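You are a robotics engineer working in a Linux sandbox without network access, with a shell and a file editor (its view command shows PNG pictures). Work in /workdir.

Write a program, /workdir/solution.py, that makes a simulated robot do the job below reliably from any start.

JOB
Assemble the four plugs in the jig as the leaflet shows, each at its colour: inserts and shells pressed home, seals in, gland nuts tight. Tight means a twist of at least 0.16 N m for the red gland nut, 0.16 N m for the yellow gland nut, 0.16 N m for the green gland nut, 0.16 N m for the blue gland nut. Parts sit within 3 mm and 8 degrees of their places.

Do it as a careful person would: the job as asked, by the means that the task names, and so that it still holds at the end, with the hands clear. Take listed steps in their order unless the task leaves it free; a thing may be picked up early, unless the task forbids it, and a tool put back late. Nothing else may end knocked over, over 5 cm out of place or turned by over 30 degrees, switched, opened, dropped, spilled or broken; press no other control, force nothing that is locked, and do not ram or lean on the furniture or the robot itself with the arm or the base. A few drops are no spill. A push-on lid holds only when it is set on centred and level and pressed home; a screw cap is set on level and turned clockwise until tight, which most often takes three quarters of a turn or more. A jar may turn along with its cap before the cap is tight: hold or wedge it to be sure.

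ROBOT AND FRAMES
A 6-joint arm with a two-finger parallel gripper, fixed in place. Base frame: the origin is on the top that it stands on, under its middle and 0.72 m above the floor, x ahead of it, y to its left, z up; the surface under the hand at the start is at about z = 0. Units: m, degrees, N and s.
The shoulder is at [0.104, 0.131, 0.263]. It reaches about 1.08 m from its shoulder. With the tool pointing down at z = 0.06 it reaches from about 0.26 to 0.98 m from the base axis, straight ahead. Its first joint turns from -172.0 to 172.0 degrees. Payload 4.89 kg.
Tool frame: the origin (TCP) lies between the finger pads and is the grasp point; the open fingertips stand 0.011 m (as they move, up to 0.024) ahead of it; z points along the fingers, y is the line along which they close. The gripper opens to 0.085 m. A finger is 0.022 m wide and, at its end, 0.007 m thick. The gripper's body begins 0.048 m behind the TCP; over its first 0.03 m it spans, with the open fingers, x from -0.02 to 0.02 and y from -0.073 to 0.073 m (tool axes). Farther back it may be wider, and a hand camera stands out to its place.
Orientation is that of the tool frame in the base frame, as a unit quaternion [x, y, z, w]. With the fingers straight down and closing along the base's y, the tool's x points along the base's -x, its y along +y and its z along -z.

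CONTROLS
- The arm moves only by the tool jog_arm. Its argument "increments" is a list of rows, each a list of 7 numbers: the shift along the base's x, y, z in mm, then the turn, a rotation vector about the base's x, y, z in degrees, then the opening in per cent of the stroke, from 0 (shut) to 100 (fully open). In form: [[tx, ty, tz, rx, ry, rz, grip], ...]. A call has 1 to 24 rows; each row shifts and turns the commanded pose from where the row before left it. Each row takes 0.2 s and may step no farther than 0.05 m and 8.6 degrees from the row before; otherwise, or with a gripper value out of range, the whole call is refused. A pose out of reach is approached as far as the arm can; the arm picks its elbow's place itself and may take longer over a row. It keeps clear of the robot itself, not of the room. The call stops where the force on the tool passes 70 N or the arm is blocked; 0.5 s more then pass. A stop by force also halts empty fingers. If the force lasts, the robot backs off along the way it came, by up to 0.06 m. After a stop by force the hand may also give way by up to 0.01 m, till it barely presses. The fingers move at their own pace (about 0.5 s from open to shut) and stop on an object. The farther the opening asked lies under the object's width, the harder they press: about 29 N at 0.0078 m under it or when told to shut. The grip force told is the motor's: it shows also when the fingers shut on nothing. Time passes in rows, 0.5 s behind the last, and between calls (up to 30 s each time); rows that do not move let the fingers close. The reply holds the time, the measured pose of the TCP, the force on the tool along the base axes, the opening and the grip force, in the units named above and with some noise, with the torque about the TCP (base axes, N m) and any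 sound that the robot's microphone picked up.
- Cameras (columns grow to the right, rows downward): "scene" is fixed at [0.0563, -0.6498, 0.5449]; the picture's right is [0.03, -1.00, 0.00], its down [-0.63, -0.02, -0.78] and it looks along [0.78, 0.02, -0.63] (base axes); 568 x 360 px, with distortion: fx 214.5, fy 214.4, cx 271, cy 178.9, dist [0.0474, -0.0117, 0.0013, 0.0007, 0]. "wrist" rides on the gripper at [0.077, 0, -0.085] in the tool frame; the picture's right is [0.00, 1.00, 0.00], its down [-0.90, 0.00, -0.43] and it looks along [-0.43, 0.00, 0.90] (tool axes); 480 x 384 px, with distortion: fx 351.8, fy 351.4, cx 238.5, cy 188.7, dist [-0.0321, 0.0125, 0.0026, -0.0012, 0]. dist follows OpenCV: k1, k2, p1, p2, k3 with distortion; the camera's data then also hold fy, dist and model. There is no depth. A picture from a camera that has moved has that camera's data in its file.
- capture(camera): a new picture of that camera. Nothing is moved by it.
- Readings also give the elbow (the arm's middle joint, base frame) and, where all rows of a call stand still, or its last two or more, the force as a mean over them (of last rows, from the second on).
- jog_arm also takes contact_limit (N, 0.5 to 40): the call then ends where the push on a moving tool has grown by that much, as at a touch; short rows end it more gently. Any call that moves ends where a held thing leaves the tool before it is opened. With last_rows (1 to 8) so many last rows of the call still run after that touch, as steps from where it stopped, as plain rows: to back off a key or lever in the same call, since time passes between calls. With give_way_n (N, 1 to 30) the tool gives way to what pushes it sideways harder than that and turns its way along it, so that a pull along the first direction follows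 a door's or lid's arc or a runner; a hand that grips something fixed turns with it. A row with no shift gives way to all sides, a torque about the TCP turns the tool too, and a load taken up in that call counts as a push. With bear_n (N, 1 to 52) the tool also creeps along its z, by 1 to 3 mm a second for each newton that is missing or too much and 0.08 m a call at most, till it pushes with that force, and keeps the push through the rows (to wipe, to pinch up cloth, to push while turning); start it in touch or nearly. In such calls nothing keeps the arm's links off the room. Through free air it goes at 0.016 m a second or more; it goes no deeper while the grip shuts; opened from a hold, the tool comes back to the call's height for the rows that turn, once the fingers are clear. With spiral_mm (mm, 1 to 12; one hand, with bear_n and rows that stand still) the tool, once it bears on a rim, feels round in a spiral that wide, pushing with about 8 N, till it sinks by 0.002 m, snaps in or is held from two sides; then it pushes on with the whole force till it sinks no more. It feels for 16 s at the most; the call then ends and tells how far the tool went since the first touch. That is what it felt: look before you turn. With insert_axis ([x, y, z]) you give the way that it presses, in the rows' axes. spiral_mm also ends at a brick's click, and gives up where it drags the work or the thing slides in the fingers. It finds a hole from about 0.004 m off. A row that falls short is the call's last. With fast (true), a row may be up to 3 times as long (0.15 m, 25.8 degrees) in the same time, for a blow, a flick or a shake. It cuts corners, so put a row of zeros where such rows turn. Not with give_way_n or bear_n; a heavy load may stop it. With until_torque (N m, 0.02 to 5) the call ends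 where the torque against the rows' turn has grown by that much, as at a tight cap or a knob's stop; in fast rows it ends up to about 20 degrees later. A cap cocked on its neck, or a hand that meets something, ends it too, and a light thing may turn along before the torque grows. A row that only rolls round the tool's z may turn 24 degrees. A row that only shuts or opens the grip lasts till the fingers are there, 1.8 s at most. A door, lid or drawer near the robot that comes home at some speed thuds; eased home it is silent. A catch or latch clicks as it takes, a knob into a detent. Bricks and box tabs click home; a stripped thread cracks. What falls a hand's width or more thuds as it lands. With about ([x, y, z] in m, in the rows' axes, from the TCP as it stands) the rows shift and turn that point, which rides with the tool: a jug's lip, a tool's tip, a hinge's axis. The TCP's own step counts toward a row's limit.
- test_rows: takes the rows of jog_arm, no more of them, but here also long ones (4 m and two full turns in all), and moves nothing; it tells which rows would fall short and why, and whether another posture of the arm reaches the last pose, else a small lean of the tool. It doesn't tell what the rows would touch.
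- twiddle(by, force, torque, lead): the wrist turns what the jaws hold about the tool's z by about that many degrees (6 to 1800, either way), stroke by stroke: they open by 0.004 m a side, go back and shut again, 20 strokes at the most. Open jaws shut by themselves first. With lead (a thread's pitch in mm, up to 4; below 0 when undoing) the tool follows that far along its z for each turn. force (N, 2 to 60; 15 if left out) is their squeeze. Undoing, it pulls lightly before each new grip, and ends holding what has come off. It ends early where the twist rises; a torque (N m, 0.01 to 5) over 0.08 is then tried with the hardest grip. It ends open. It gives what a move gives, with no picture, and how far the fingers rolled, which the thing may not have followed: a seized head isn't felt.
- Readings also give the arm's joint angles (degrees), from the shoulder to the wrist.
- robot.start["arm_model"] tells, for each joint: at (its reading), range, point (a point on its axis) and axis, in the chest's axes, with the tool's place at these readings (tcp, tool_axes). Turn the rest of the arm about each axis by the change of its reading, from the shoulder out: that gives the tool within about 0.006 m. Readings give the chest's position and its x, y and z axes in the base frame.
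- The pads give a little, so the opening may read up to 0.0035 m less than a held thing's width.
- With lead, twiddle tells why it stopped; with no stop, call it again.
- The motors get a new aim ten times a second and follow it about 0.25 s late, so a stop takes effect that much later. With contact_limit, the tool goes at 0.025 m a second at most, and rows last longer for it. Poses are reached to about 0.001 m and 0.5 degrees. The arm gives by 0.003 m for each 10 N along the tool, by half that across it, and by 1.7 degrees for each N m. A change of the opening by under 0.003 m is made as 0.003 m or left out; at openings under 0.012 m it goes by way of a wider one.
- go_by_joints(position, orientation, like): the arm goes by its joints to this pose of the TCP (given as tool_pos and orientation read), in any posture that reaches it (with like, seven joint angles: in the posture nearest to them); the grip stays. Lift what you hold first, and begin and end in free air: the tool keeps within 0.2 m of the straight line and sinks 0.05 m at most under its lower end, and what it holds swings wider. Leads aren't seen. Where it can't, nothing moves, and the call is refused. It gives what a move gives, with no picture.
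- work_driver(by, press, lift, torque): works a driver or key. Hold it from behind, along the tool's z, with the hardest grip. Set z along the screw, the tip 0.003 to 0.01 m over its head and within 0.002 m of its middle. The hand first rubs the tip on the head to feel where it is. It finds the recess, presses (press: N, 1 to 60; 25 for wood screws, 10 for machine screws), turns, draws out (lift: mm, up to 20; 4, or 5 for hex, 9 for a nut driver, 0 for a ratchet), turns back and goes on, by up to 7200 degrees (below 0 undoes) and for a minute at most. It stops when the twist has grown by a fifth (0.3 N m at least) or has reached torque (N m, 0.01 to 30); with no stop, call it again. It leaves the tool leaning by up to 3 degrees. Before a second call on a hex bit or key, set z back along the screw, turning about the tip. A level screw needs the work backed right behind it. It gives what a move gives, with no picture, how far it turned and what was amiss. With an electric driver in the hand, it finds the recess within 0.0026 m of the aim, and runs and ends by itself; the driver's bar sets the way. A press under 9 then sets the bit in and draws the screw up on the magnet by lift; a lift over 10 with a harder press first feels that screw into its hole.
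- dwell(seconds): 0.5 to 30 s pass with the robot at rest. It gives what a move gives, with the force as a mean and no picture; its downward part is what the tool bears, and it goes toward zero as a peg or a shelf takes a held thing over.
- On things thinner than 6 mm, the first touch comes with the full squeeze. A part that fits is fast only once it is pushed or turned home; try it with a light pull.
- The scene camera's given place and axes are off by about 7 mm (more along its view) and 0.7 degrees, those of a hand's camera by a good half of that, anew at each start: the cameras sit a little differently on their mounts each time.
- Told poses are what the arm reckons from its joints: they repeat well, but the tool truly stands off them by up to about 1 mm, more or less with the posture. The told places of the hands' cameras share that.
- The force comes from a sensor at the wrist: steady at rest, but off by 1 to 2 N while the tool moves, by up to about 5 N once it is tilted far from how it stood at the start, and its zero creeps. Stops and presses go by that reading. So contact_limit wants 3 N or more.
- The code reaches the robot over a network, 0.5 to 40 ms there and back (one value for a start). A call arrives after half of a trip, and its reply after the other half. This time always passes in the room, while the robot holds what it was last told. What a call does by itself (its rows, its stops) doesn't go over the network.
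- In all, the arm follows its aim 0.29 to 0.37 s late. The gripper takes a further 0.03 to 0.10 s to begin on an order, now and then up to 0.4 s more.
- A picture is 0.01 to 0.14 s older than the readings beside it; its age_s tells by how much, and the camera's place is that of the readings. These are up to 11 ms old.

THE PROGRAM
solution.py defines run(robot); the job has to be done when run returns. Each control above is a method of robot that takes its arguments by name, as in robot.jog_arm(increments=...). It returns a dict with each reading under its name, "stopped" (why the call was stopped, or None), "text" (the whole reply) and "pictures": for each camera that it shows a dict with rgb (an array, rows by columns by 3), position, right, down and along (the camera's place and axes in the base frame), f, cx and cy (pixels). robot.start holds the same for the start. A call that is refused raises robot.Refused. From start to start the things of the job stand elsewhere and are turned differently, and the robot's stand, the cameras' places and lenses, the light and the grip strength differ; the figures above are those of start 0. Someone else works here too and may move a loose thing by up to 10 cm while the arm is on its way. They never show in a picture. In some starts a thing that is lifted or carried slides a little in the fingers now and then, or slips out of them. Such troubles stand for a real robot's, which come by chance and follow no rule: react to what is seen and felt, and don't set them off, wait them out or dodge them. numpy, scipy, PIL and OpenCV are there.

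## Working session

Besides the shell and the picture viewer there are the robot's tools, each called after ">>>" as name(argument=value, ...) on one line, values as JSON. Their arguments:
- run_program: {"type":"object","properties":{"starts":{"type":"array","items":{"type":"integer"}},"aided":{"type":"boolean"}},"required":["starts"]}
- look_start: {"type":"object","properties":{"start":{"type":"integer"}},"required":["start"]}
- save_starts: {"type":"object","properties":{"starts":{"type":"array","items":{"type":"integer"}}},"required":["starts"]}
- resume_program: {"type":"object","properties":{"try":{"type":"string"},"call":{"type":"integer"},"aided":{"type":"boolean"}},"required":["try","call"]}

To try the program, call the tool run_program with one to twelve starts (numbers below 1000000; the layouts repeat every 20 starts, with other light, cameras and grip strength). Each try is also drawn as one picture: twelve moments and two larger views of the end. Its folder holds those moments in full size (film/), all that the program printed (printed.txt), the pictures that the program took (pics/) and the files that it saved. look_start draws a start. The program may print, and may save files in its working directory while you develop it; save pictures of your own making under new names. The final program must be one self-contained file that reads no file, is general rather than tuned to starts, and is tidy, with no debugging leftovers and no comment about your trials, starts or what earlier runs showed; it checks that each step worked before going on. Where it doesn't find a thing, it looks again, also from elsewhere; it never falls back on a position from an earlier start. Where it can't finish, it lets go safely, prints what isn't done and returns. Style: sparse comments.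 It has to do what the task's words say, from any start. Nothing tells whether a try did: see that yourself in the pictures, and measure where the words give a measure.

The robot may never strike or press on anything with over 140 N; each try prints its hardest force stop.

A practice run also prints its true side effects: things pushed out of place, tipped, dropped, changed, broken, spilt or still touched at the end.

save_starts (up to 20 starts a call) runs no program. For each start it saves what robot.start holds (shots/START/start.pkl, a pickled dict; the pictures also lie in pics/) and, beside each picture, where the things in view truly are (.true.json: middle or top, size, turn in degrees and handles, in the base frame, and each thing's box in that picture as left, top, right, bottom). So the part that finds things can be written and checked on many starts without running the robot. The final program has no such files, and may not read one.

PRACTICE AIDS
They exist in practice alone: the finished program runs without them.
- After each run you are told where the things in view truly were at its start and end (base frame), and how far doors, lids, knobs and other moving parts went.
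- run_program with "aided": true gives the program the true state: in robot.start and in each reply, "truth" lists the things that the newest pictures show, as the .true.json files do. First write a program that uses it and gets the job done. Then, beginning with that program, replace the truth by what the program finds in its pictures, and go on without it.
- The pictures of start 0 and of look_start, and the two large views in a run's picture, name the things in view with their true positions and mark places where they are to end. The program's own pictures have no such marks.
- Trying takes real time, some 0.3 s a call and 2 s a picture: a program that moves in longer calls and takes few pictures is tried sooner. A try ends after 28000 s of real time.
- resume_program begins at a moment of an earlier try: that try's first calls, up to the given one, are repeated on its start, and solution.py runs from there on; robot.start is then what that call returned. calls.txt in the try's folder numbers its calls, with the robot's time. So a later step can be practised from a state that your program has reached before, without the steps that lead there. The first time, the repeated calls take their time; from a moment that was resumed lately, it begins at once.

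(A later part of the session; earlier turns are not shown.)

>>> run_program(starts=[258,259,260,261,262,263,264,265,266,267,268,269])

```text
start 258: the program ran to its end; ended at 1417 s after 1133 calls; force stops 0; side effects: none; picture: runs/070_start258/film.png
truly, at the start (base frame, m): cord seal middle [0.352, -0.643, 0.009], turned 98.0 degrees; cord seal middle [0.313, -0.66, 0.009], turned -55.0 degrees; cord seal middle [0.433, -0.773, 0.009], turned 42.0 degrees; cord seal middle [0.334, -0.818, 0.009], turned -143.0 degrees; red pin insert middle [0.309, -0.205, 0.027], turned -104.0 degrees; red plug shell middle [0.264, -0.91, 0.022], turned -103.0 degrees; red gland nut middle [0.5, -0.221, 0.011], turned -162.0 degrees; yellow pin insert middle [0.245, -0.189, 0.027], turned -104.0 degrees; yellow plug shell middle [0.249, -0.773, 0.022], turned -47.0 degrees; yellow gland nut middle [0.416, -0.313, 0.011], turned -90.0 degrees; green pin insert middle [0.293, -0.269, 0.027], turned -104.0 degrees; green plug shell middle [0.198, -0.664, 0.022], turned -59.0 degrees; green gland nut middle [0.414, -0.261, 0.011], turned 43.0 degrees; blue pin insert middle [0.161, -0.331, 0.019], turned 163.0 degrees; blue plug shell middle [0.406, -0.661, 0.022], turned -29.0 degrees; blue gland nut middle [0.402, -0.09, 0.011], turned 174.0 degrees
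truly, at the end (base frame, m): cord seal middle [0.26, -0.359, 0.075], turned 41.0 degrees; cord seal middle [0.26, -0.433, 0.076], turned -42.0 degrees; cord seal middle [0.26, -0.507, 0.076], turned 69.0 degrees; cord seal middle [0.26, -0.581, 0.075], turned 166.0 degrees; red plug shell middle [0.26, -0.358, 0.052], turned 171.0 degrees; red gland nut middle [0.26, -0.358, 0.076], turned -171.0 degrees; yellow pin insert middle [0.26, -0.433, 0.029], turned -91.0 degrees; yellow plug shell middle [0.26, -0.433, 0.053], turned -1.0 degrees; yellow gland nut middle [0.26, -0.433, 0.077], turned -168.0 degrees; green pin insert middle [0.26, -0.507, 0.029], turned -90.0 degrees; green plug shell middle [0.26, -0.507, 0.053], turned -74.0 degrees; green gland nut middle [0.26, -0.507, 0.077], turned -62.0 degrees; blue plug shell middle [0.26, -0.581, 0.052], turned -30.0 degrees; blue gland nut middle [0.26, -0.581, 0.077], turned 90.0 degrees; plug leaflet middle [0.554, -0.481, 0.133], turned -90.0 degrees; slotted block middle [0.269, -0.229, 0.012], turned -104.0 degrees
Trouble: the arm was stopped on its way: stopped in row 22: the held thing left the tool; the commanded pose is now the measured one.
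Trouble: could not lift the blue gland nut.
red plug: assembled
yellow plug: assembled
green plug: assembled
blue plug: assembled

start 259: the program ran to its end; ended at 1131 s after 890 calls; force stops 0; side effects: none; picture: runs/070_start259/film.png
truly, at the start (base frame, m): cord seal middle [0.346, -0.68, 0.009], turned 35.0 degrees; cord seal middle [0.403, -0.662, 0.009], turned 40.0 degrees; cord seal middle [0.46, -0.887, 0.009], turned -142.0 degrees; cord seal middle [0.243, -0.904, 0.009], turned -155.0 degrees; red pin insert middle [0.176, -0.286, 0.022], turned -6.0 degrees; red plug shell middle [0.196, -0.977, 0.022], turned -45.0 degrees; red gland nut middle [0.494, -0.289, 0.011], turned -51.0 degrees; yellow pin insert middle [0.248, -0.264, 0.027], turned -88.0 degrees; yellow plug shell middle [0.387, -0.876, 0.022], turned -91.0 degrees; yellow gland nut middle [0.399, -0.426, 0.011], turned 60.0 degrees; green pin insert middle [0.316, -0.328, 0.027], turned -88.0 degrees; green plug shell middle [0.248, -0.791, 0.022], turned 127.0 degrees; green gland nut middle [0.324, -0.409, 0.011], turned -79.0 degrees; blue pin insert middle [0.249, -0.391, 0.022], turned 120.0 degrees; blue plug shell middle [0.374, -0.802, 0.022], turned -32.0 degrees; blue gland nut middle [0.387, -0.206, 0.011], turned -117.0 degrees
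truly, at the end (base frame, m): cord seal middle [0.26, -0.459, 0.075], turned -2.0 degrees; cord seal middle [0.26, -0.533, 0.075], turned 7.0 degrees; cord seal middle [0.26, -0.681, 0.075], turned 158.0 degrees; cord seal middle [0.26, -0.608, 0.075], turned -113.0 degrees; red plug shell middle [0.26, -0.459, 0.052], turned 15.0 degrees; red gland nut middle [0.26, -0.459, 0.077], turned -108.0 degrees; yellow pin insert middle [0.26, -0.533, 0.029], turned -90.0 degrees; yellow plug shell middle [0.26, -0.533, 0.052], turned -45.0 degrees; yellow gland nut middle [0.26, -0.533, 0.077], turned -3.0 degrees; green pin insert middle [0.26, -0.607, 0.029], turned -90.0 degrees; green plug shell middle [0.26, -0.607, 0.052], turned 68.0 degrees; green gland nut middle [0.26, -0.607, 0.076], turned -149.0 degrees; blue plug shell middle [0.26, -0.681, 0.052], turned -76.0 degrees; blue gland nut middle [0.26, -0.681, 0.076], turned -96.0 degrees; plug leaflet middle [0.557, -0.561, 0.133], turned -91.0 degrees; slotted block middle [0.282, -0.296, 0.012], turned -88.0 degrees
red plug: assembled
yellow plug: assembled
green plug: assembled
blue plug: assembled

start 260: the program ran to its end; ended at 1042 s after 901 calls; force stops 0; side effects: none; picture: runs/070_start260/film.png
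truly, at the start (base frame, m): cord seal middle [0.838, -0.253, 0.009], turned -131.0 degrees; cord seal middle [0.917, -0.316, 0.009], turned 80.0 degrees; cord seal middle [0.83, -0.384, 0.009], turned 130.0 degrees; cord seal middle [0.869, -0.375, 0.009], turned -60.0 degrees; red pin insert middle [0.418, -0.058, 0.022], turned -82.0 degrees; red plug shell middle [0.803, -0.563, 0.022], turned 108.0 degrees; red gland nut middle [0.494, 0.03, 0.011], turned 43.0 degrees; yellow pin insert middle [0.409, -0.248, 0.027], turned -7.0 degrees; yellow plug shell middle [0.975, -0.437, 0.022], turned -49.0 degrees; yellow gland nut middle [0.637, -0.04, 0.011], turned -178.0 degrees; green pin insert middle [0.483, -0.19, 0.027], turned -7.0 degrees; green plug shell middle [0.695, -0.454, 0.022], turned 45.0 degrees; green gland nut middle [0.539, -0.106, 0.011], turned 154.0 degrees; blue pin insert middle [0.475, -0.256, 0.027], turned -7.0 degrees; blue plug shell middle [0.826, -0.306, 0.022], turned -145.0 degrees; blue gland nut middle [0.6, 0.09, 0.011], turned -105.0 degrees
truly, at the end (base frame, m): cord seal middle [0.58, -0.211, 0.076], turned -180.0 degrees; cord seal middle [0.736, -0.369, 0.076], turned 95.0 degrees; cord seal middle [0.631, -0.264, 0.075], turned 95.0 degrees; cord seal middle [0.684, -0.316, 0.075], turned -126.0 degrees; red plug shell middle [0.579, -0.211, 0.053], turned 152.0 degrees; red gland nut middle [0.579, -0.211, 0.077], turned -49.0 degrees; yellow pin insert middle [0.631, -0.264, 0.029], turned -45.0 degrees; yellow plug shell middle [0.631, -0.264, 0.052], turned -12.0 degrees; yellow gland nut middle [0.631, -0.264, 0.077], turned 109.0 degrees; green pin insert middle [0.684, -0.316, 0.029], turned -45.0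 degrees; green plug shell middle [0.684, -0.316, 0.052], turned 70.0 degrees; green gland nut middle [0.684, -0.316, 0.076], turned 47.0 degrees; blue plug shell middle [0.736, -0.368, 0.053], turned -146.0 degrees; blue gland nut middle [0.736, -0.368, 0.077], turned -98.0 degrees; plug leaflet middle [0.872, -0.077, 0.133], turned -44.0 degrees; slotted block middle [0.446, -0.219, 0.012], turned -7.0 degrees
red plug: assembled
yellow plug: assembled
green plug: assembled
blue plug: assembled

start 261: the program ran to its end; ended at 1489 s after 1197 calls; force stops 0; side effects: none; picture: runs/070_start261/film.png
truly, at the start (base frame, m): cord seal middle [0.258, -0.25, 0.009], turned 133.0 degrees; red pin insert middle [0.867, -0.281, 0.019], turned -94.0 degrees; red plug shell middle [0.272, -0.111, 0.022], turned -31.0 degrees; red gland nut middle [0.807, -0.452, 0.011], turned 77.0 degrees; yellow pin insert middle [0.855, -0.131, 0.022], turned -135.0 degrees; yellow plug shell middle [0.144, -0.308, 0.022], turned -95.0 degrees; yellow gland nut middle [0.649, -0.307, 0.011], turned 153.0 degrees; green pin insert middle [0.708, -0.302, 0.026], turned -175.0 degrees; green plug shell middle [0.213, -0.196, 0.022], turned -165.0 degrees; green gland nut middle [0.772, -0.355, 0.011], turned -82.0 degrees; blue pin insert middle [0.656, -0.17, 0.022], turned -14.0 degrees; blue plug shell middle [0.264, -0.394, 0.022], turned -177.0 degrees; blue gland nut middle [0.836, -0.351, 0.011], turned 107.0 degrees
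truly, at the end (base frame, m): cord seal middle [0.591, -0.21, 0.076], turned -127.0 degrees; cord seal middle [0.517, -0.21, 0.076], turned -153.0 degrees; cord seal middle [0.369, -0.21, 0.075], turned 101.0 degrees; cord seal middle [0.443, -0.21, 0.075], turned 154.0 degrees; red plug shell middle [0.591, -0.21, 0.053], turned -61.0 degrees; red gland nut middle [0.591, -0.21, 0.077], turned -31.0 degrees; yellow pin insert middle [0.517, -0.21, 0.029], turned 180.0 degrees; yellow plug shell middle [0.517, -0.21, 0.053], turned -5.0 degrees; yellow gland nut middle [0.517, -0.21, 0.077], turned 137.0 degrees; green pin insert middle [0.443, -0.21, 0.029], turned -180.0 degrees; green plug shell middle [0.443, -0.21, 0.052], turned -121.0 degrees; green gland nut middle [0.443, -0.21, 0.077], turned 90.0 degrees; blue plug shell middle [0.369, -0.21, 0.052], turned 64.0 degrees; blue gland nut middle [0.369, -0.21, 0.077], turned 143.0 degrees; plug leaflet middle [0.542, -0.499, 0.133], turned -180.0 degrees; slotted block middle [0.745, -0.235, 0.012], turned 180.0 degrees
truly, parts that move: brown mailer left lid wing turns from 90 (shut) to 0 (open) degrees: 0 at the start, 0 to 0 on the way, 0 at the end
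Trouble: the green gland nut has moved.
Trouble: the green gland nut is not where it was.
red plug: assembled
yellow plug: assembled
green plug: assembled
blue plug: assembled

start 262: the program ran to its end; ended at 1163 s after 940 calls; force stops 0; side effects: none; picture: runs/070_start262/film.png
truly, at the start (base frame, m): cord seal middle [0.372, -0.556, 0.009], turned 122.0 degrees; cord seal middle [0.325, -0.6, 0.009], turned 11.0 degrees; cord seal middle [0.271, -0.775, 0.009], turned 21.0 degrees; cord seal middle [0.458, -0.844, 0.009], turned -110.0 degrees; red pin insert middle [0.281, -0.192, 0.027], turned -94.0 degrees; red plug shell middle [0.1, -0.726, 0.022], turned 53.0 degrees; red gland nut middle [0.384, -0.236, 0.011], turned -99.0 degrees; yellow pin insert middle [0.215, -0.187, 0.027], turned -94.0 degrees; yellow plug shell middle [0.281, -0.895, 0.022], turned -96.0 degrees; yellow gland nut middle [0.349, -0.352, 0.011], turned 37.0 degrees; green pin insert middle [0.276, -0.257, 0.027], turned -94.0 degrees; green plug shell middle [0.106, -0.653, 0.022], turned 88.0 degrees; green gland nut middle [0.46, -0.296, 0.011], turned -179.0 degrees; blue pin insert middle [0.243, -0.334, 0.018], turned 175.0 degrees; blue plug shell middle [0.274, -0.718, 0.022], turned -50.0 degrees; blue gland nut middle [0.435, -0.208, 0.011], turned -174.0 degrees
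truly, at the end (base frame, m): cord seal middle [0.21, -0.409, 0.075], turned 73.0 degrees; cord seal middle [0.21, -0.483, 0.075], turned 22.0 degrees; cord seal middle [0.21, -0.557, 0.076], turned 24.0 degrees; cord seal middle [0.21, -0.631, 0.075], turned -125.0 degrees; red plug shell middle [0.21, -0.409, 0.052], turned 67.0 degrees; red gland nut middle [0.21, -0.409, 0.077], turned 147.0 degrees; yellow pin insert middle [0.21, -0.483, 0.029], turned -90.0 degrees; yellow plug shell middle [0.21, -0.483, 0.052], turned -141.0 degrees; yellow gland nut middle [0.21, -0.483, 0.077], turned -43.0 degrees; green pin insert middle [0.21, -0.557, 0.029], turned -90.0 degrees; green plug shell middle [0.21, -0.557, 0.053], turned 103.0 degrees; blue plug shell middle [0.21, -0.631, 0.052], turned -51.0 degrees; blue gland nut middle [0.21, -0.631, 0.076], turned 66.0 degrees; plug leaflet middle [0.511, -0.55, 0.133], turned -87.0 degrees; slotted block middle [0.246, -0.222, 0.012], turned -94.0 degrees
Trouble: the fingers did not close on the green gland nut.
Trouble: the green gland nut is not where it was.
Trouble: there is no room to take the green gland nut.
Trouble: there is no room to take the green gland nut.
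Trouble: there is no room to take the green gland nut.
Trouble: there is no room to take the green gland nut.
Trouble: there is no room to take the green gland nut.
Trouble: there is no room to take the green gland nut.
red plug: assembled
yellow plug: assembled
green plug: not done: gland nut
blue plug: assembled

start 263: the program ran to its end; ended at 1054 s after 846 calls; force stops 0; side effects: none; picture: runs/070_start263/film.png
truly, at the start (base frame, m): cord seal middle [0.325, -0.77, 0.009], turned -156.0 degrees; cord seal middle [0.373, -0.79, 0.009], turned 169.0 degrees; cord seal middle [0.366, -0.828, 0.009], turned 92.0 degrees; cord seal middle [0.322, -0.943, 0.009], turned -98.0 degrees; red pin insert middle [0.293, -0.263, 0.027], turned -91.0 degrees; red plug shell middle [0.269, -0.775, 0.022], turned -168.0 degrees; red gland nut middle [0.415, -0.3, 0.011], turned 146.0 degrees; yellow pin insert middle [0.265, -0.179, 0.022], turned -106.0 degrees; yellow plug shell middle [0.249, -0.861, 0.022], turned 142.0 degrees; yellow gland nut middle [0.363, -0.416, 0.011], turned -117.0 degrees; green pin insert middle [0.282, -0.362, 0.026], turned -179.0 degrees; green plug shell middle [0.139, -0.754, 0.022], turned 42.0 degrees; green gland nut middle [0.352, -0.294, 0.011], turned -2.0 degrees; blue pin insert middle [0.225, -0.328, 0.027], turned -91.0 degrees; blue plug shell middle [0.351, -0.671, 0.022], turned 22.0 degrees; blue gland nut middle [0.464, -0.232, 0.011], turned 116.0 degrees
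truly, at the end (base frame, m): cord seal middle [0.26, -0.459, 0.076], turned -109.0 degrees; cord seal middle [0.26, -0.533, 0.075], turned -175.0 degrees; cord seal middle [0.26, -0.607, 0.076], turned 120.0 degrees; cord seal middle [0.26, -0.681, 0.075], turned -101.0 degrees; red plug shell middle [0.26, -0.459, 0.053], turned -137.0 degrees; red gland nut middle [0.26, -0.459, 0.077], turned 85.0 degrees; yellow pin insert middle [0.26, -0.533, 0.029], turned -90.0 degrees; yellow plug shell middle [0.26, -0.533, 0.052], turned 127.0 degrees; yellow gland nut middle [0.26, -0.533, 0.077], turned -148.0 degrees; green pin insert middle [0.26, -0.607, 0.029], turned 90.0 degrees; green plug shell middle [0.26, -0.607, 0.053], turned 27.0 degrees; green gland nut middle [0.26, -0.607, 0.077], turned 1.0 degrees; blue plug shell middle [0.26, -0.681, 0.052], turned 37.0 degrees; blue gland nut middle [0.26, -0.681, 0.077], turned 132.0 degrees; plug leaflet middle [0.554, -0.537, 0.133], turned -91.0 degrees; slotted block middle [0.259, -0.295, 0.012], turned -91.0 degrees
red plug: assembled
yellow plug: assembled
green plug: assembled
blue plug: assembled

start 264: the program ran to its end; ended at 1028 s after 879 calls; force stops 0; side effects: none; picture: runs/070_start264/film.png
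truly, at the start (base frame, m): cord seal middle [0.41, -0.36, 0.009], turned -46.0 degrees; cord seal middle [0.153, -0.275, 0.009], turned 39.0 degrees; cord seal middle [0.28, -0.351, 0.009], turned -109.0 degrees; cord seal middle [0.177, -0.402, 0.009], turned -94.0 degrees; red pin insert middle [0.694, -0.296, 0.027], turned 160.0 degrees; red plug shell middle [0.222, -0.063, 0.022], turned -178.0 degrees; red gland nut middle [0.639, -0.395, 0.011], turned 170.0 degrees; yellow pin insert middle [0.787, -0.301, 0.022], turned -85.0 degrees; yellow plug shell middle [0.101, -0.292, 0.022], turned 170.0 degrees; yellow gland nut middle [0.585, -0.372, 0.011], turned -65.0 degrees; green pin insert middle [0.632, -0.273, 0.027], turned 160.0 degrees; green plug shell middle [0.339, -0.186, 0.022], turned 117.0 degrees; green gland nut middle [0.735, -0.425, 0.011], turned -53.0 degrees; blue pin insert middle [0.655, -0.211, 0.027], turned 160.0 degrees; blue plug shell middle [0.227, -0.343, 0.022], turned 16.0 degrees; blue gland nut middle [0.803, -0.41, 0.011], turned -55.0 degrees
truly, at the end (base frame, m): cord seal middle [0.541, -0.26, 0.075], turned -3.0 degrees; cord seal middle [0.393, -0.26, 0.075], turned 113.0 degrees; cord seal middle [0.467, -0.26, 0.076], turned -111.0 degrees; cord seal middle [0.32, -0.259, 0.075], turned -102.0 degrees; red plug shell middle [0.541, -0.26, 0.052], turned -164.0 degrees; red gland nut middle [0.541, -0.26, 0.077], turned 169.0 degrees; yellow pin insert middle [0.467, -0.26, 0.029], turned 180.0 degrees; yellow plug shell middle [0.467, -0.26, 0.053], turned -130.0 degrees; yellow gland nut middle [0.467, -0.26, 0.077], turned -83.0 degrees; green pin insert middle [0.393, -0.26, 0.029], turned 180.0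 degrees; green plug shell middle [0.393, -0.26, 0.052], turned 147.0 degrees; green gland nut middle [0.393, -0.26, 0.077], turned -170.0 degrees; blue plug shell middle [0.319, -0.26, 0.052], turned 43.0 degrees; blue gland nut middle [0.319, -0.26, 0.076], turned 145.0 degrees; plug leaflet middle [0.389, -0.56, 0.133], turned -176.0 degrees; slotted block middle [0.674, -0.253, 0.012], turned 160.0 degrees
red plug: assembled
yellow plug: assembled
green plug: assembled
blue plug: assembled

start 265: the program ran to its end; ended at 1247 s after 1026 calls; force stops 0; side effects: none; picture: runs/070_start265/film.png
truly, at the start (base frame, m): cord seal middle [0.835, -0.294, 0.009], turned 147.0 degrees; red pin insert middle [0.42, 0.019, 0.022], turned 74.0 degrees; red plug shell middle [0.766, -0.576, 0.022], turned 38.0 degrees; red gland nut middle [0.538, -0.009, 0.011], turned -52.0 degrees; yellow pin insert middle [0.286, -0.116, 0.022], turned 140.0 degrees; yellow plug shell middle [0.829, -0.52, 0.022], turned 133.0 degrees; yellow gland nut middle [0.583, -0.113, 0.011], turned -20.0 degrees; green pin insert middle [0.498, -0.153, 0.027], turned -24.0 degrees; green plug shell middle [0.774, -0.451, 0.022], turned -46.0 degrees; green gland nut middle [0.533, -0.088, 0.011], turned -35.0 degrees; blue pin insert middle [0.487, -0.25, 0.027], turned -125.0 degrees; blue plug shell middle [0.884, -0.421, 0.022], turned 165.0 degrees; blue gland nut middle [0.532, 0.081, 0.011], turned 116.0 degrees; slotted block middle [0.454, -0.169, 0.012], turned -24.0 degrees; plug leaflet middle [0.832, -0.08, 0.133], turned -45.0 degrees; black lead middle [0.356, 0.11, 0.003]
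truly, at the end (base frame, m): cord seal middle [0.631, -0.264, 0.076], turned -46.0 degrees; cord seal middle [0.58, -0.212, 0.075], turned -10.0 degrees; cord seal middle [0.684, -0.316, 0.075], turned -74.0 degrees; cord seal middle [0.736, -0.369, 0.075], turned 175.0 degrees; red plug shell middle [0.58, -0.212, 0.052], turned -44.0 degrees; red gland nut middle [0.58, -0.212, 0.076], turned 177.0 degrees; yellow pin insert middle [0.631, -0.264, 0.029], turned -45.0 degrees; yellow plug shell middle [0.631, -0.264, 0.053], turned 178.0 degrees; yellow gland nut middle [0.631, -0.264, 0.077], turned -96.0 degrees; green pin insert middle [0.684, -0.316, 0.029], turned -46.0 degrees; green plug shell middle [0.684, -0.316, 0.052], turned 63.0 degrees; green gland nut middle [0.684, -0.316, 0.077], turned 34.0 degrees; blue plug shell middle [0.736, -0.369, 0.052], turned 149.0 degrees; blue gland nut middle [0.736, -0.369, 0.076], turned 135.0 degrees; plug leaflet middle [0.832, -0.08, 0.133], turned -45.0 degrees; slotted block middle [0.454, -0.169, 0.012], turned -24.0 degrees
truly, parts that move: brown mailer left inner wall turns from 90 (shut) to 0 (open) degrees: 0 at the start, 0 to 0 on the way, 0 at the end
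red plug: assembled
yellow plug: assembled
green plug: assembled
blue plug: assembled

start 266: the program ran to its end; ended at 1148 s after 952 calls; force stops 0; side effects: none; picture: runs/070_start266/film.png
truly, at the start (base frame, m): cord seal middle [0.412, -0.746, 0.009], turned -70.0 degrees; cord seal middle [0.419, -0.695, 0.009], turned -71.0 degrees; cord seal middle [0.375, -0.858, 0.009], turned 97.0 degrees; cord seal middle [0.365, -0.813, 0.009], turned 167.0 degrees; red pin insert middle [0.25, -0.278, 0.027], turned -95.0 degrees; red plug shell middle [0.221, -0.89, 0.022], turned 126.0 degrees; red gland nut middle [0.49, -0.401, 0.011], turned -100.0 degrees; yellow pin insert middle [0.373, -0.222, 0.022], turned -142.0 degrees; yellow plug shell middle [0.373, -0.943, 0.022], turned 87.0 degrees; yellow gland nut middle [0.32, -0.367, 0.011], turned -29.0 degrees; green pin insert middle [0.263, -0.377, 0.026], turned -172.0 degrees; green plug shell middle [0.117, -0.658, 0.022], turned 149.0 degrees; green gland nut middle [0.419, -0.372, 0.011], turned -101.0 degrees; blue pin insert middle [0.178, -0.338, 0.027], turned -95.0 degrees; blue plug shell middle [0.305, -0.763, 0.022], turned 145.0 degrees; blue gland nut middle [0.599, -0.241, 0.011], turned -128.0 degrees
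truly, at the end (base frame, m): cord seal middle [0.26, -0.533, 0.075], turned -40.0 degrees; cord seal middle [0.26, -0.459, 0.076], turned -116.0 degrees; cord seal middle [0.26, -0.681, 0.075], turned 125.0 degrees; cord seal middle [0.26, -0.607, 0.075], turned 122.0 degrees; red plug shell middle [0.26, -0.459, 0.053], turned 157.0 degrees; red gland nut middle [0.26, -0.459, 0.077], turned 177.0 degrees; yellow pin insert middle [0.26, -0.533, 0.029], turned -90.0 degrees; yellow plug shell middle [0.26, -0.533, 0.052], turned 171.0 degrees; yellow gland nut middle [0.26, -0.533, 0.077], turned -59.0 degrees; green pin insert middle [0.26, -0.607, 0.029], turned -90.0 degrees; green plug shell middle [0.26, -0.607, 0.052], turned 91.0 degrees; green gland nut middle [0.26, -0.607, 0.077], turned -143.0 degrees; blue plug shell middle [0.26, -0.681, 0.052], turned 159.0 degrees; blue gland nut middle [0.26, -0.681, 0.077], turned -171.0 degrees; plug leaflet middle [0.565, -0.675, 0.133], turned -85.0 degrees; slotted block middle [0.214, -0.307, 0.012], turned -95.0 degrees
Trouble: the red shell has moved.
Trouble: the red shell is not where it was.
red plug: assembled
yellow plug: assembled
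green plug: assembled
blue plug: assembled

start 267: the program ran to its end; ended at 1157 s after 914 calls; force stops 0; side effects: none; picture: runs/070_start267/film.png
truly, at the start (base frame, m): cord seal middle [0.802, -0.313, 0.009], turned -160.0 degrees; cord seal middle [0.826, -0.455, 0.009], turned 132.0 degrees; cord seal middle [0.92, -0.389, 0.009], turned 108.0 degrees; cord seal middle [0.958, -0.509, 0.009], turned 50.0 degrees; red pin insert middle [0.455, 0.008, 0.022], turned -86.0 degrees; red plug shell middle [0.63, -0.562, 0.022], turned -12.0 degrees; red gland nut middle [0.542, 0.034, 0.011], turned 109.0 degrees; yellow pin insert middle [0.306, -0.111, 0.022], turned -47.0 degrees; yellow plug shell middle [0.889, -0.515, 0.022], turned -101.0 degrees; yellow gland nut middle [0.58, -0.064, 0.011], turned -176.0 degrees; green pin insert middle [0.495, -0.154, 0.027], turned -45.0 degrees; green plug shell middle [0.749, -0.543, 0.022], turned 22.0 degrees; green gland nut middle [0.586, 0.087, 0.011], turned -41.0 degrees; blue pin insert middle [0.448, -0.201, 0.027], turned -45.0 degrees; blue plug shell middle [0.859, -0.395, 0.022], turned -30.0 degrees; blue gland nut middle [0.641, 0.073, 0.011], turned 121.0 degrees
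truly, at the end (base frame, m): cord seal middle [0.579, -0.211, 0.076], turned -145.0 degrees; cord seal middle [0.631, -0.264, 0.075], turned 178.0 degrees; cord seal middle [0.683, -0.316, 0.075], turned 77.0 degrees; cord seal middle [0.735, -0.369, 0.075], turned 64.0 degrees; red plug shell middle [0.579, -0.211, 0.053], turned -28.0 degrees; red gland nut middle [0.579, -0.211, 0.077], turned 92.0 degrees; yellow pin insert middle [0.631, -0.264, 0.029], turned -44.0 degrees; yellow plug shell middle [0.631, -0.264, 0.052], turned 168.0 degrees; yellow gland nut middle [0.631, -0.264, 0.076], turned 112.0 degrees; green pin insert middle [0.684, -0.316, 0.029], turned -44.0 degrees; green plug shell middle [0.684, -0.316, 0.052], turned 52.0 degrees; green gland nut middle [0.684, -0.316, 0.077], turned -38.0 degrees; blue plug shell middle [0.736, -0.368, 0.052], turned 0.0 degrees; blue gland nut middle [0.736, -0.368, 0.077], turned 52.0 degrees; plug leaflet middle [0.855, -0.095, 0.133], turned -45.0 degrees; slotted block middle [0.448, -0.154, 0.012], turned -45.0 degrees
red plug: assembled
yellow plug: assembled
green plug: assembled
blue plug: assembled

start 268: the program ran to its end; ended at 1206 s after 1016 calls; force stops 0; side effects: none; picture: runs/070_start268/film.png
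truly, at the start (base frame, m): cord seal middle [0.416, -0.618, 0.009], turned 123.0 degrees; cord seal middle [0.332, -0.773, 0.009], turned -38.0 degrees; cord seal middle [0.485, -0.828, 0.009], turned -137.0 degrees; cord seal middle [0.48, -0.886, 0.009], turned -145.0 degrees; red pin insert middle [0.141, -0.248, 0.019], turned 41.0 degrees; red plug shell middle [0.103, -0.712, 0.022], turned -140.0 degrees; red gland nut middle [0.441, -0.274, 0.011], turned -86.0 degrees; yellow pin insert middle [0.133, -0.353, 0.027], turned -59.0 degrees; yellow plug shell middle [0.322, -0.845, 0.022], turned -95.0 degrees; yellow gland nut middle [0.411, -0.401, 0.011], turned -82.0 degrees; green pin insert middle [0.343, -0.381, 0.022], turned 36.0 degrees; green plug shell middle [0.227, -0.8, 0.022], turned -28.0 degrees; green gland nut middle [0.407, -0.339, 0.011], turned -110.0 degrees; blue pin insert middle [0.167, -0.41, 0.027], turned -59.0 degrees; blue plug shell middle [0.378, -0.684, 0.022], turned -11.0 degrees; blue gland nut middle [0.447, -0.178, 0.011], turned 154.0 degrees
truly, at the end (base frame, m): cord seal middle [0.26, -0.459, 0.075], turned 83.0 degrees; cord seal middle [0.26, -0.533, 0.075], turned -81.0 degrees; cord seal middle [0.26, -0.607, 0.076], turned 144.0 degrees; cord seal middle [0.26, -0.681, 0.075], turned -154.0 degrees; red plug shell middle [0.26, -0.459, 0.052], turned 138.0 degrees; red gland nut middle [0.26, -0.459, 0.076], turned 130.0 degrees; yellow pin insert middle [0.26, -0.533, 0.029], turned -90.0 degrees; yellow plug shell middle [0.26, -0.533, 0.052], turned -65.0 degrees; yellow gland nut middle [0.26, -0.533, 0.077], turned -158.0 degrees; green pin insert middle [0.26, -0.607, 0.029], turned 90.0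 degrees; green plug shell middle [0.26, -0.607, 0.053], turned -28.0 degrees; green gland nut middle [0.26, -0.607, 0.077], turned 146.0 degrees; blue plug shell middle [0.26, -0.681, 0.052], turned -26.0 degrees; blue gland nut middle [0.26, -0.681, 0.077], turned 97.0 degrees; plug leaflet middle [0.559, -0.562, 0.133], turned -90.0 degrees; slotted block middle [0.179, -0.364, 0.012], turned -59.0 degrees
red plug: assembled
yellow plug: assembled
green plug: assembled
blue plug: assembled

start 269: the program ran to its end; ended at 1205 s after 968 calls; force stops 0; side effects: none; picture: runs/070_start269/film.png
truly, at the start (base frame, m): cord seal middle [0.377, -0.626, 0.009], turned 83.0 degrees; cord seal middle [0.471, -0.816, 0.009], turned -83.0 degrees; cord seal middle [0.433, -0.882, 0.009], turned 9.0 degrees; cord seal middle [0.479, -0.943, 0.009], turned 172.0 degrees; red pin insert middle [0.256, -0.254, 0.027], turned -82.0 degrees; red plug shell middle [0.154, -0.899, 0.022], turned -63.0 degrees; red gland nut middle [0.368, -0.237, 0.011], turned -4.0 degrees; yellow pin insert middle [0.191, -0.263, 0.027], turned -82.0 degrees; yellow plug shell middle [0.256, -0.772, 0.022], turned -122.0 degrees; yellow gland nut middle [0.326, -0.411, 0.011], turned -79.0 degrees; green pin insert middle [0.354, -0.31, 0.019], turned -37.0 degrees; green plug shell middle [0.289, -0.879, 0.022], turned 105.0 degrees; green gland nut middle [0.356, -0.348, 0.011], turned -99.0 degrees; blue pin insert middle [0.249, -0.4, 0.019], turned 171.0 degrees; blue plug shell middle [0.351, -0.78, 0.022], turned 131.0 degrees; blue gland nut middle [0.429, -0.234, 0.011], turned -9.0 degrees
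truly, at the end (base frame, m): cord seal middle [0.26, -0.459, 0.075], turned 53.0 degrees; cord seal middle [0.26, -0.533, 0.076], turned -13.0 degrees; cord seal middle [0.26, -0.607, 0.076], turned -64.0 degrees; cord seal middle [0.26, -0.681, 0.075], turned 127.0 degrees; red plug shell middle [0.26, -0.459, 0.052], turned -3.0 degrees; red gland nut middle [0.26, -0.459, 0.077], turned -96.0 degrees; yellow pin insert middle [0.26, -0.533, 0.029], turned -90.0 degrees; yellow plug shell middle [0.26, -0.533, 0.053], turned -107.0 degrees; yellow gland nut middle [0.26, -0.533, 0.077], turned -110.0 degrees; green pin insert middle [0.26, -0.607, 0.029], turned -90.0 degrees; green plug shell middle [0.26, -0.607, 0.053], turned 150.0 degrees; green gland nut middle [0.26, -0.607, 0.077], turned 175.0 degrees; blue plug shell middle [0.26, -0.681, 0.052], turned 117.0 degrees; blue gland nut middle [0.26, -0.681, 0.077], turned -141.0 degrees; plug leaflet middle [0.539, -0.55, 0.133], turned -91.0 degrees; slotted block middle [0.228, -0.292, 0.012], turned -82.0 degrees
red plug: assembled
yellow plug: assembled
green plug: assembled
blue plug: assembled
```

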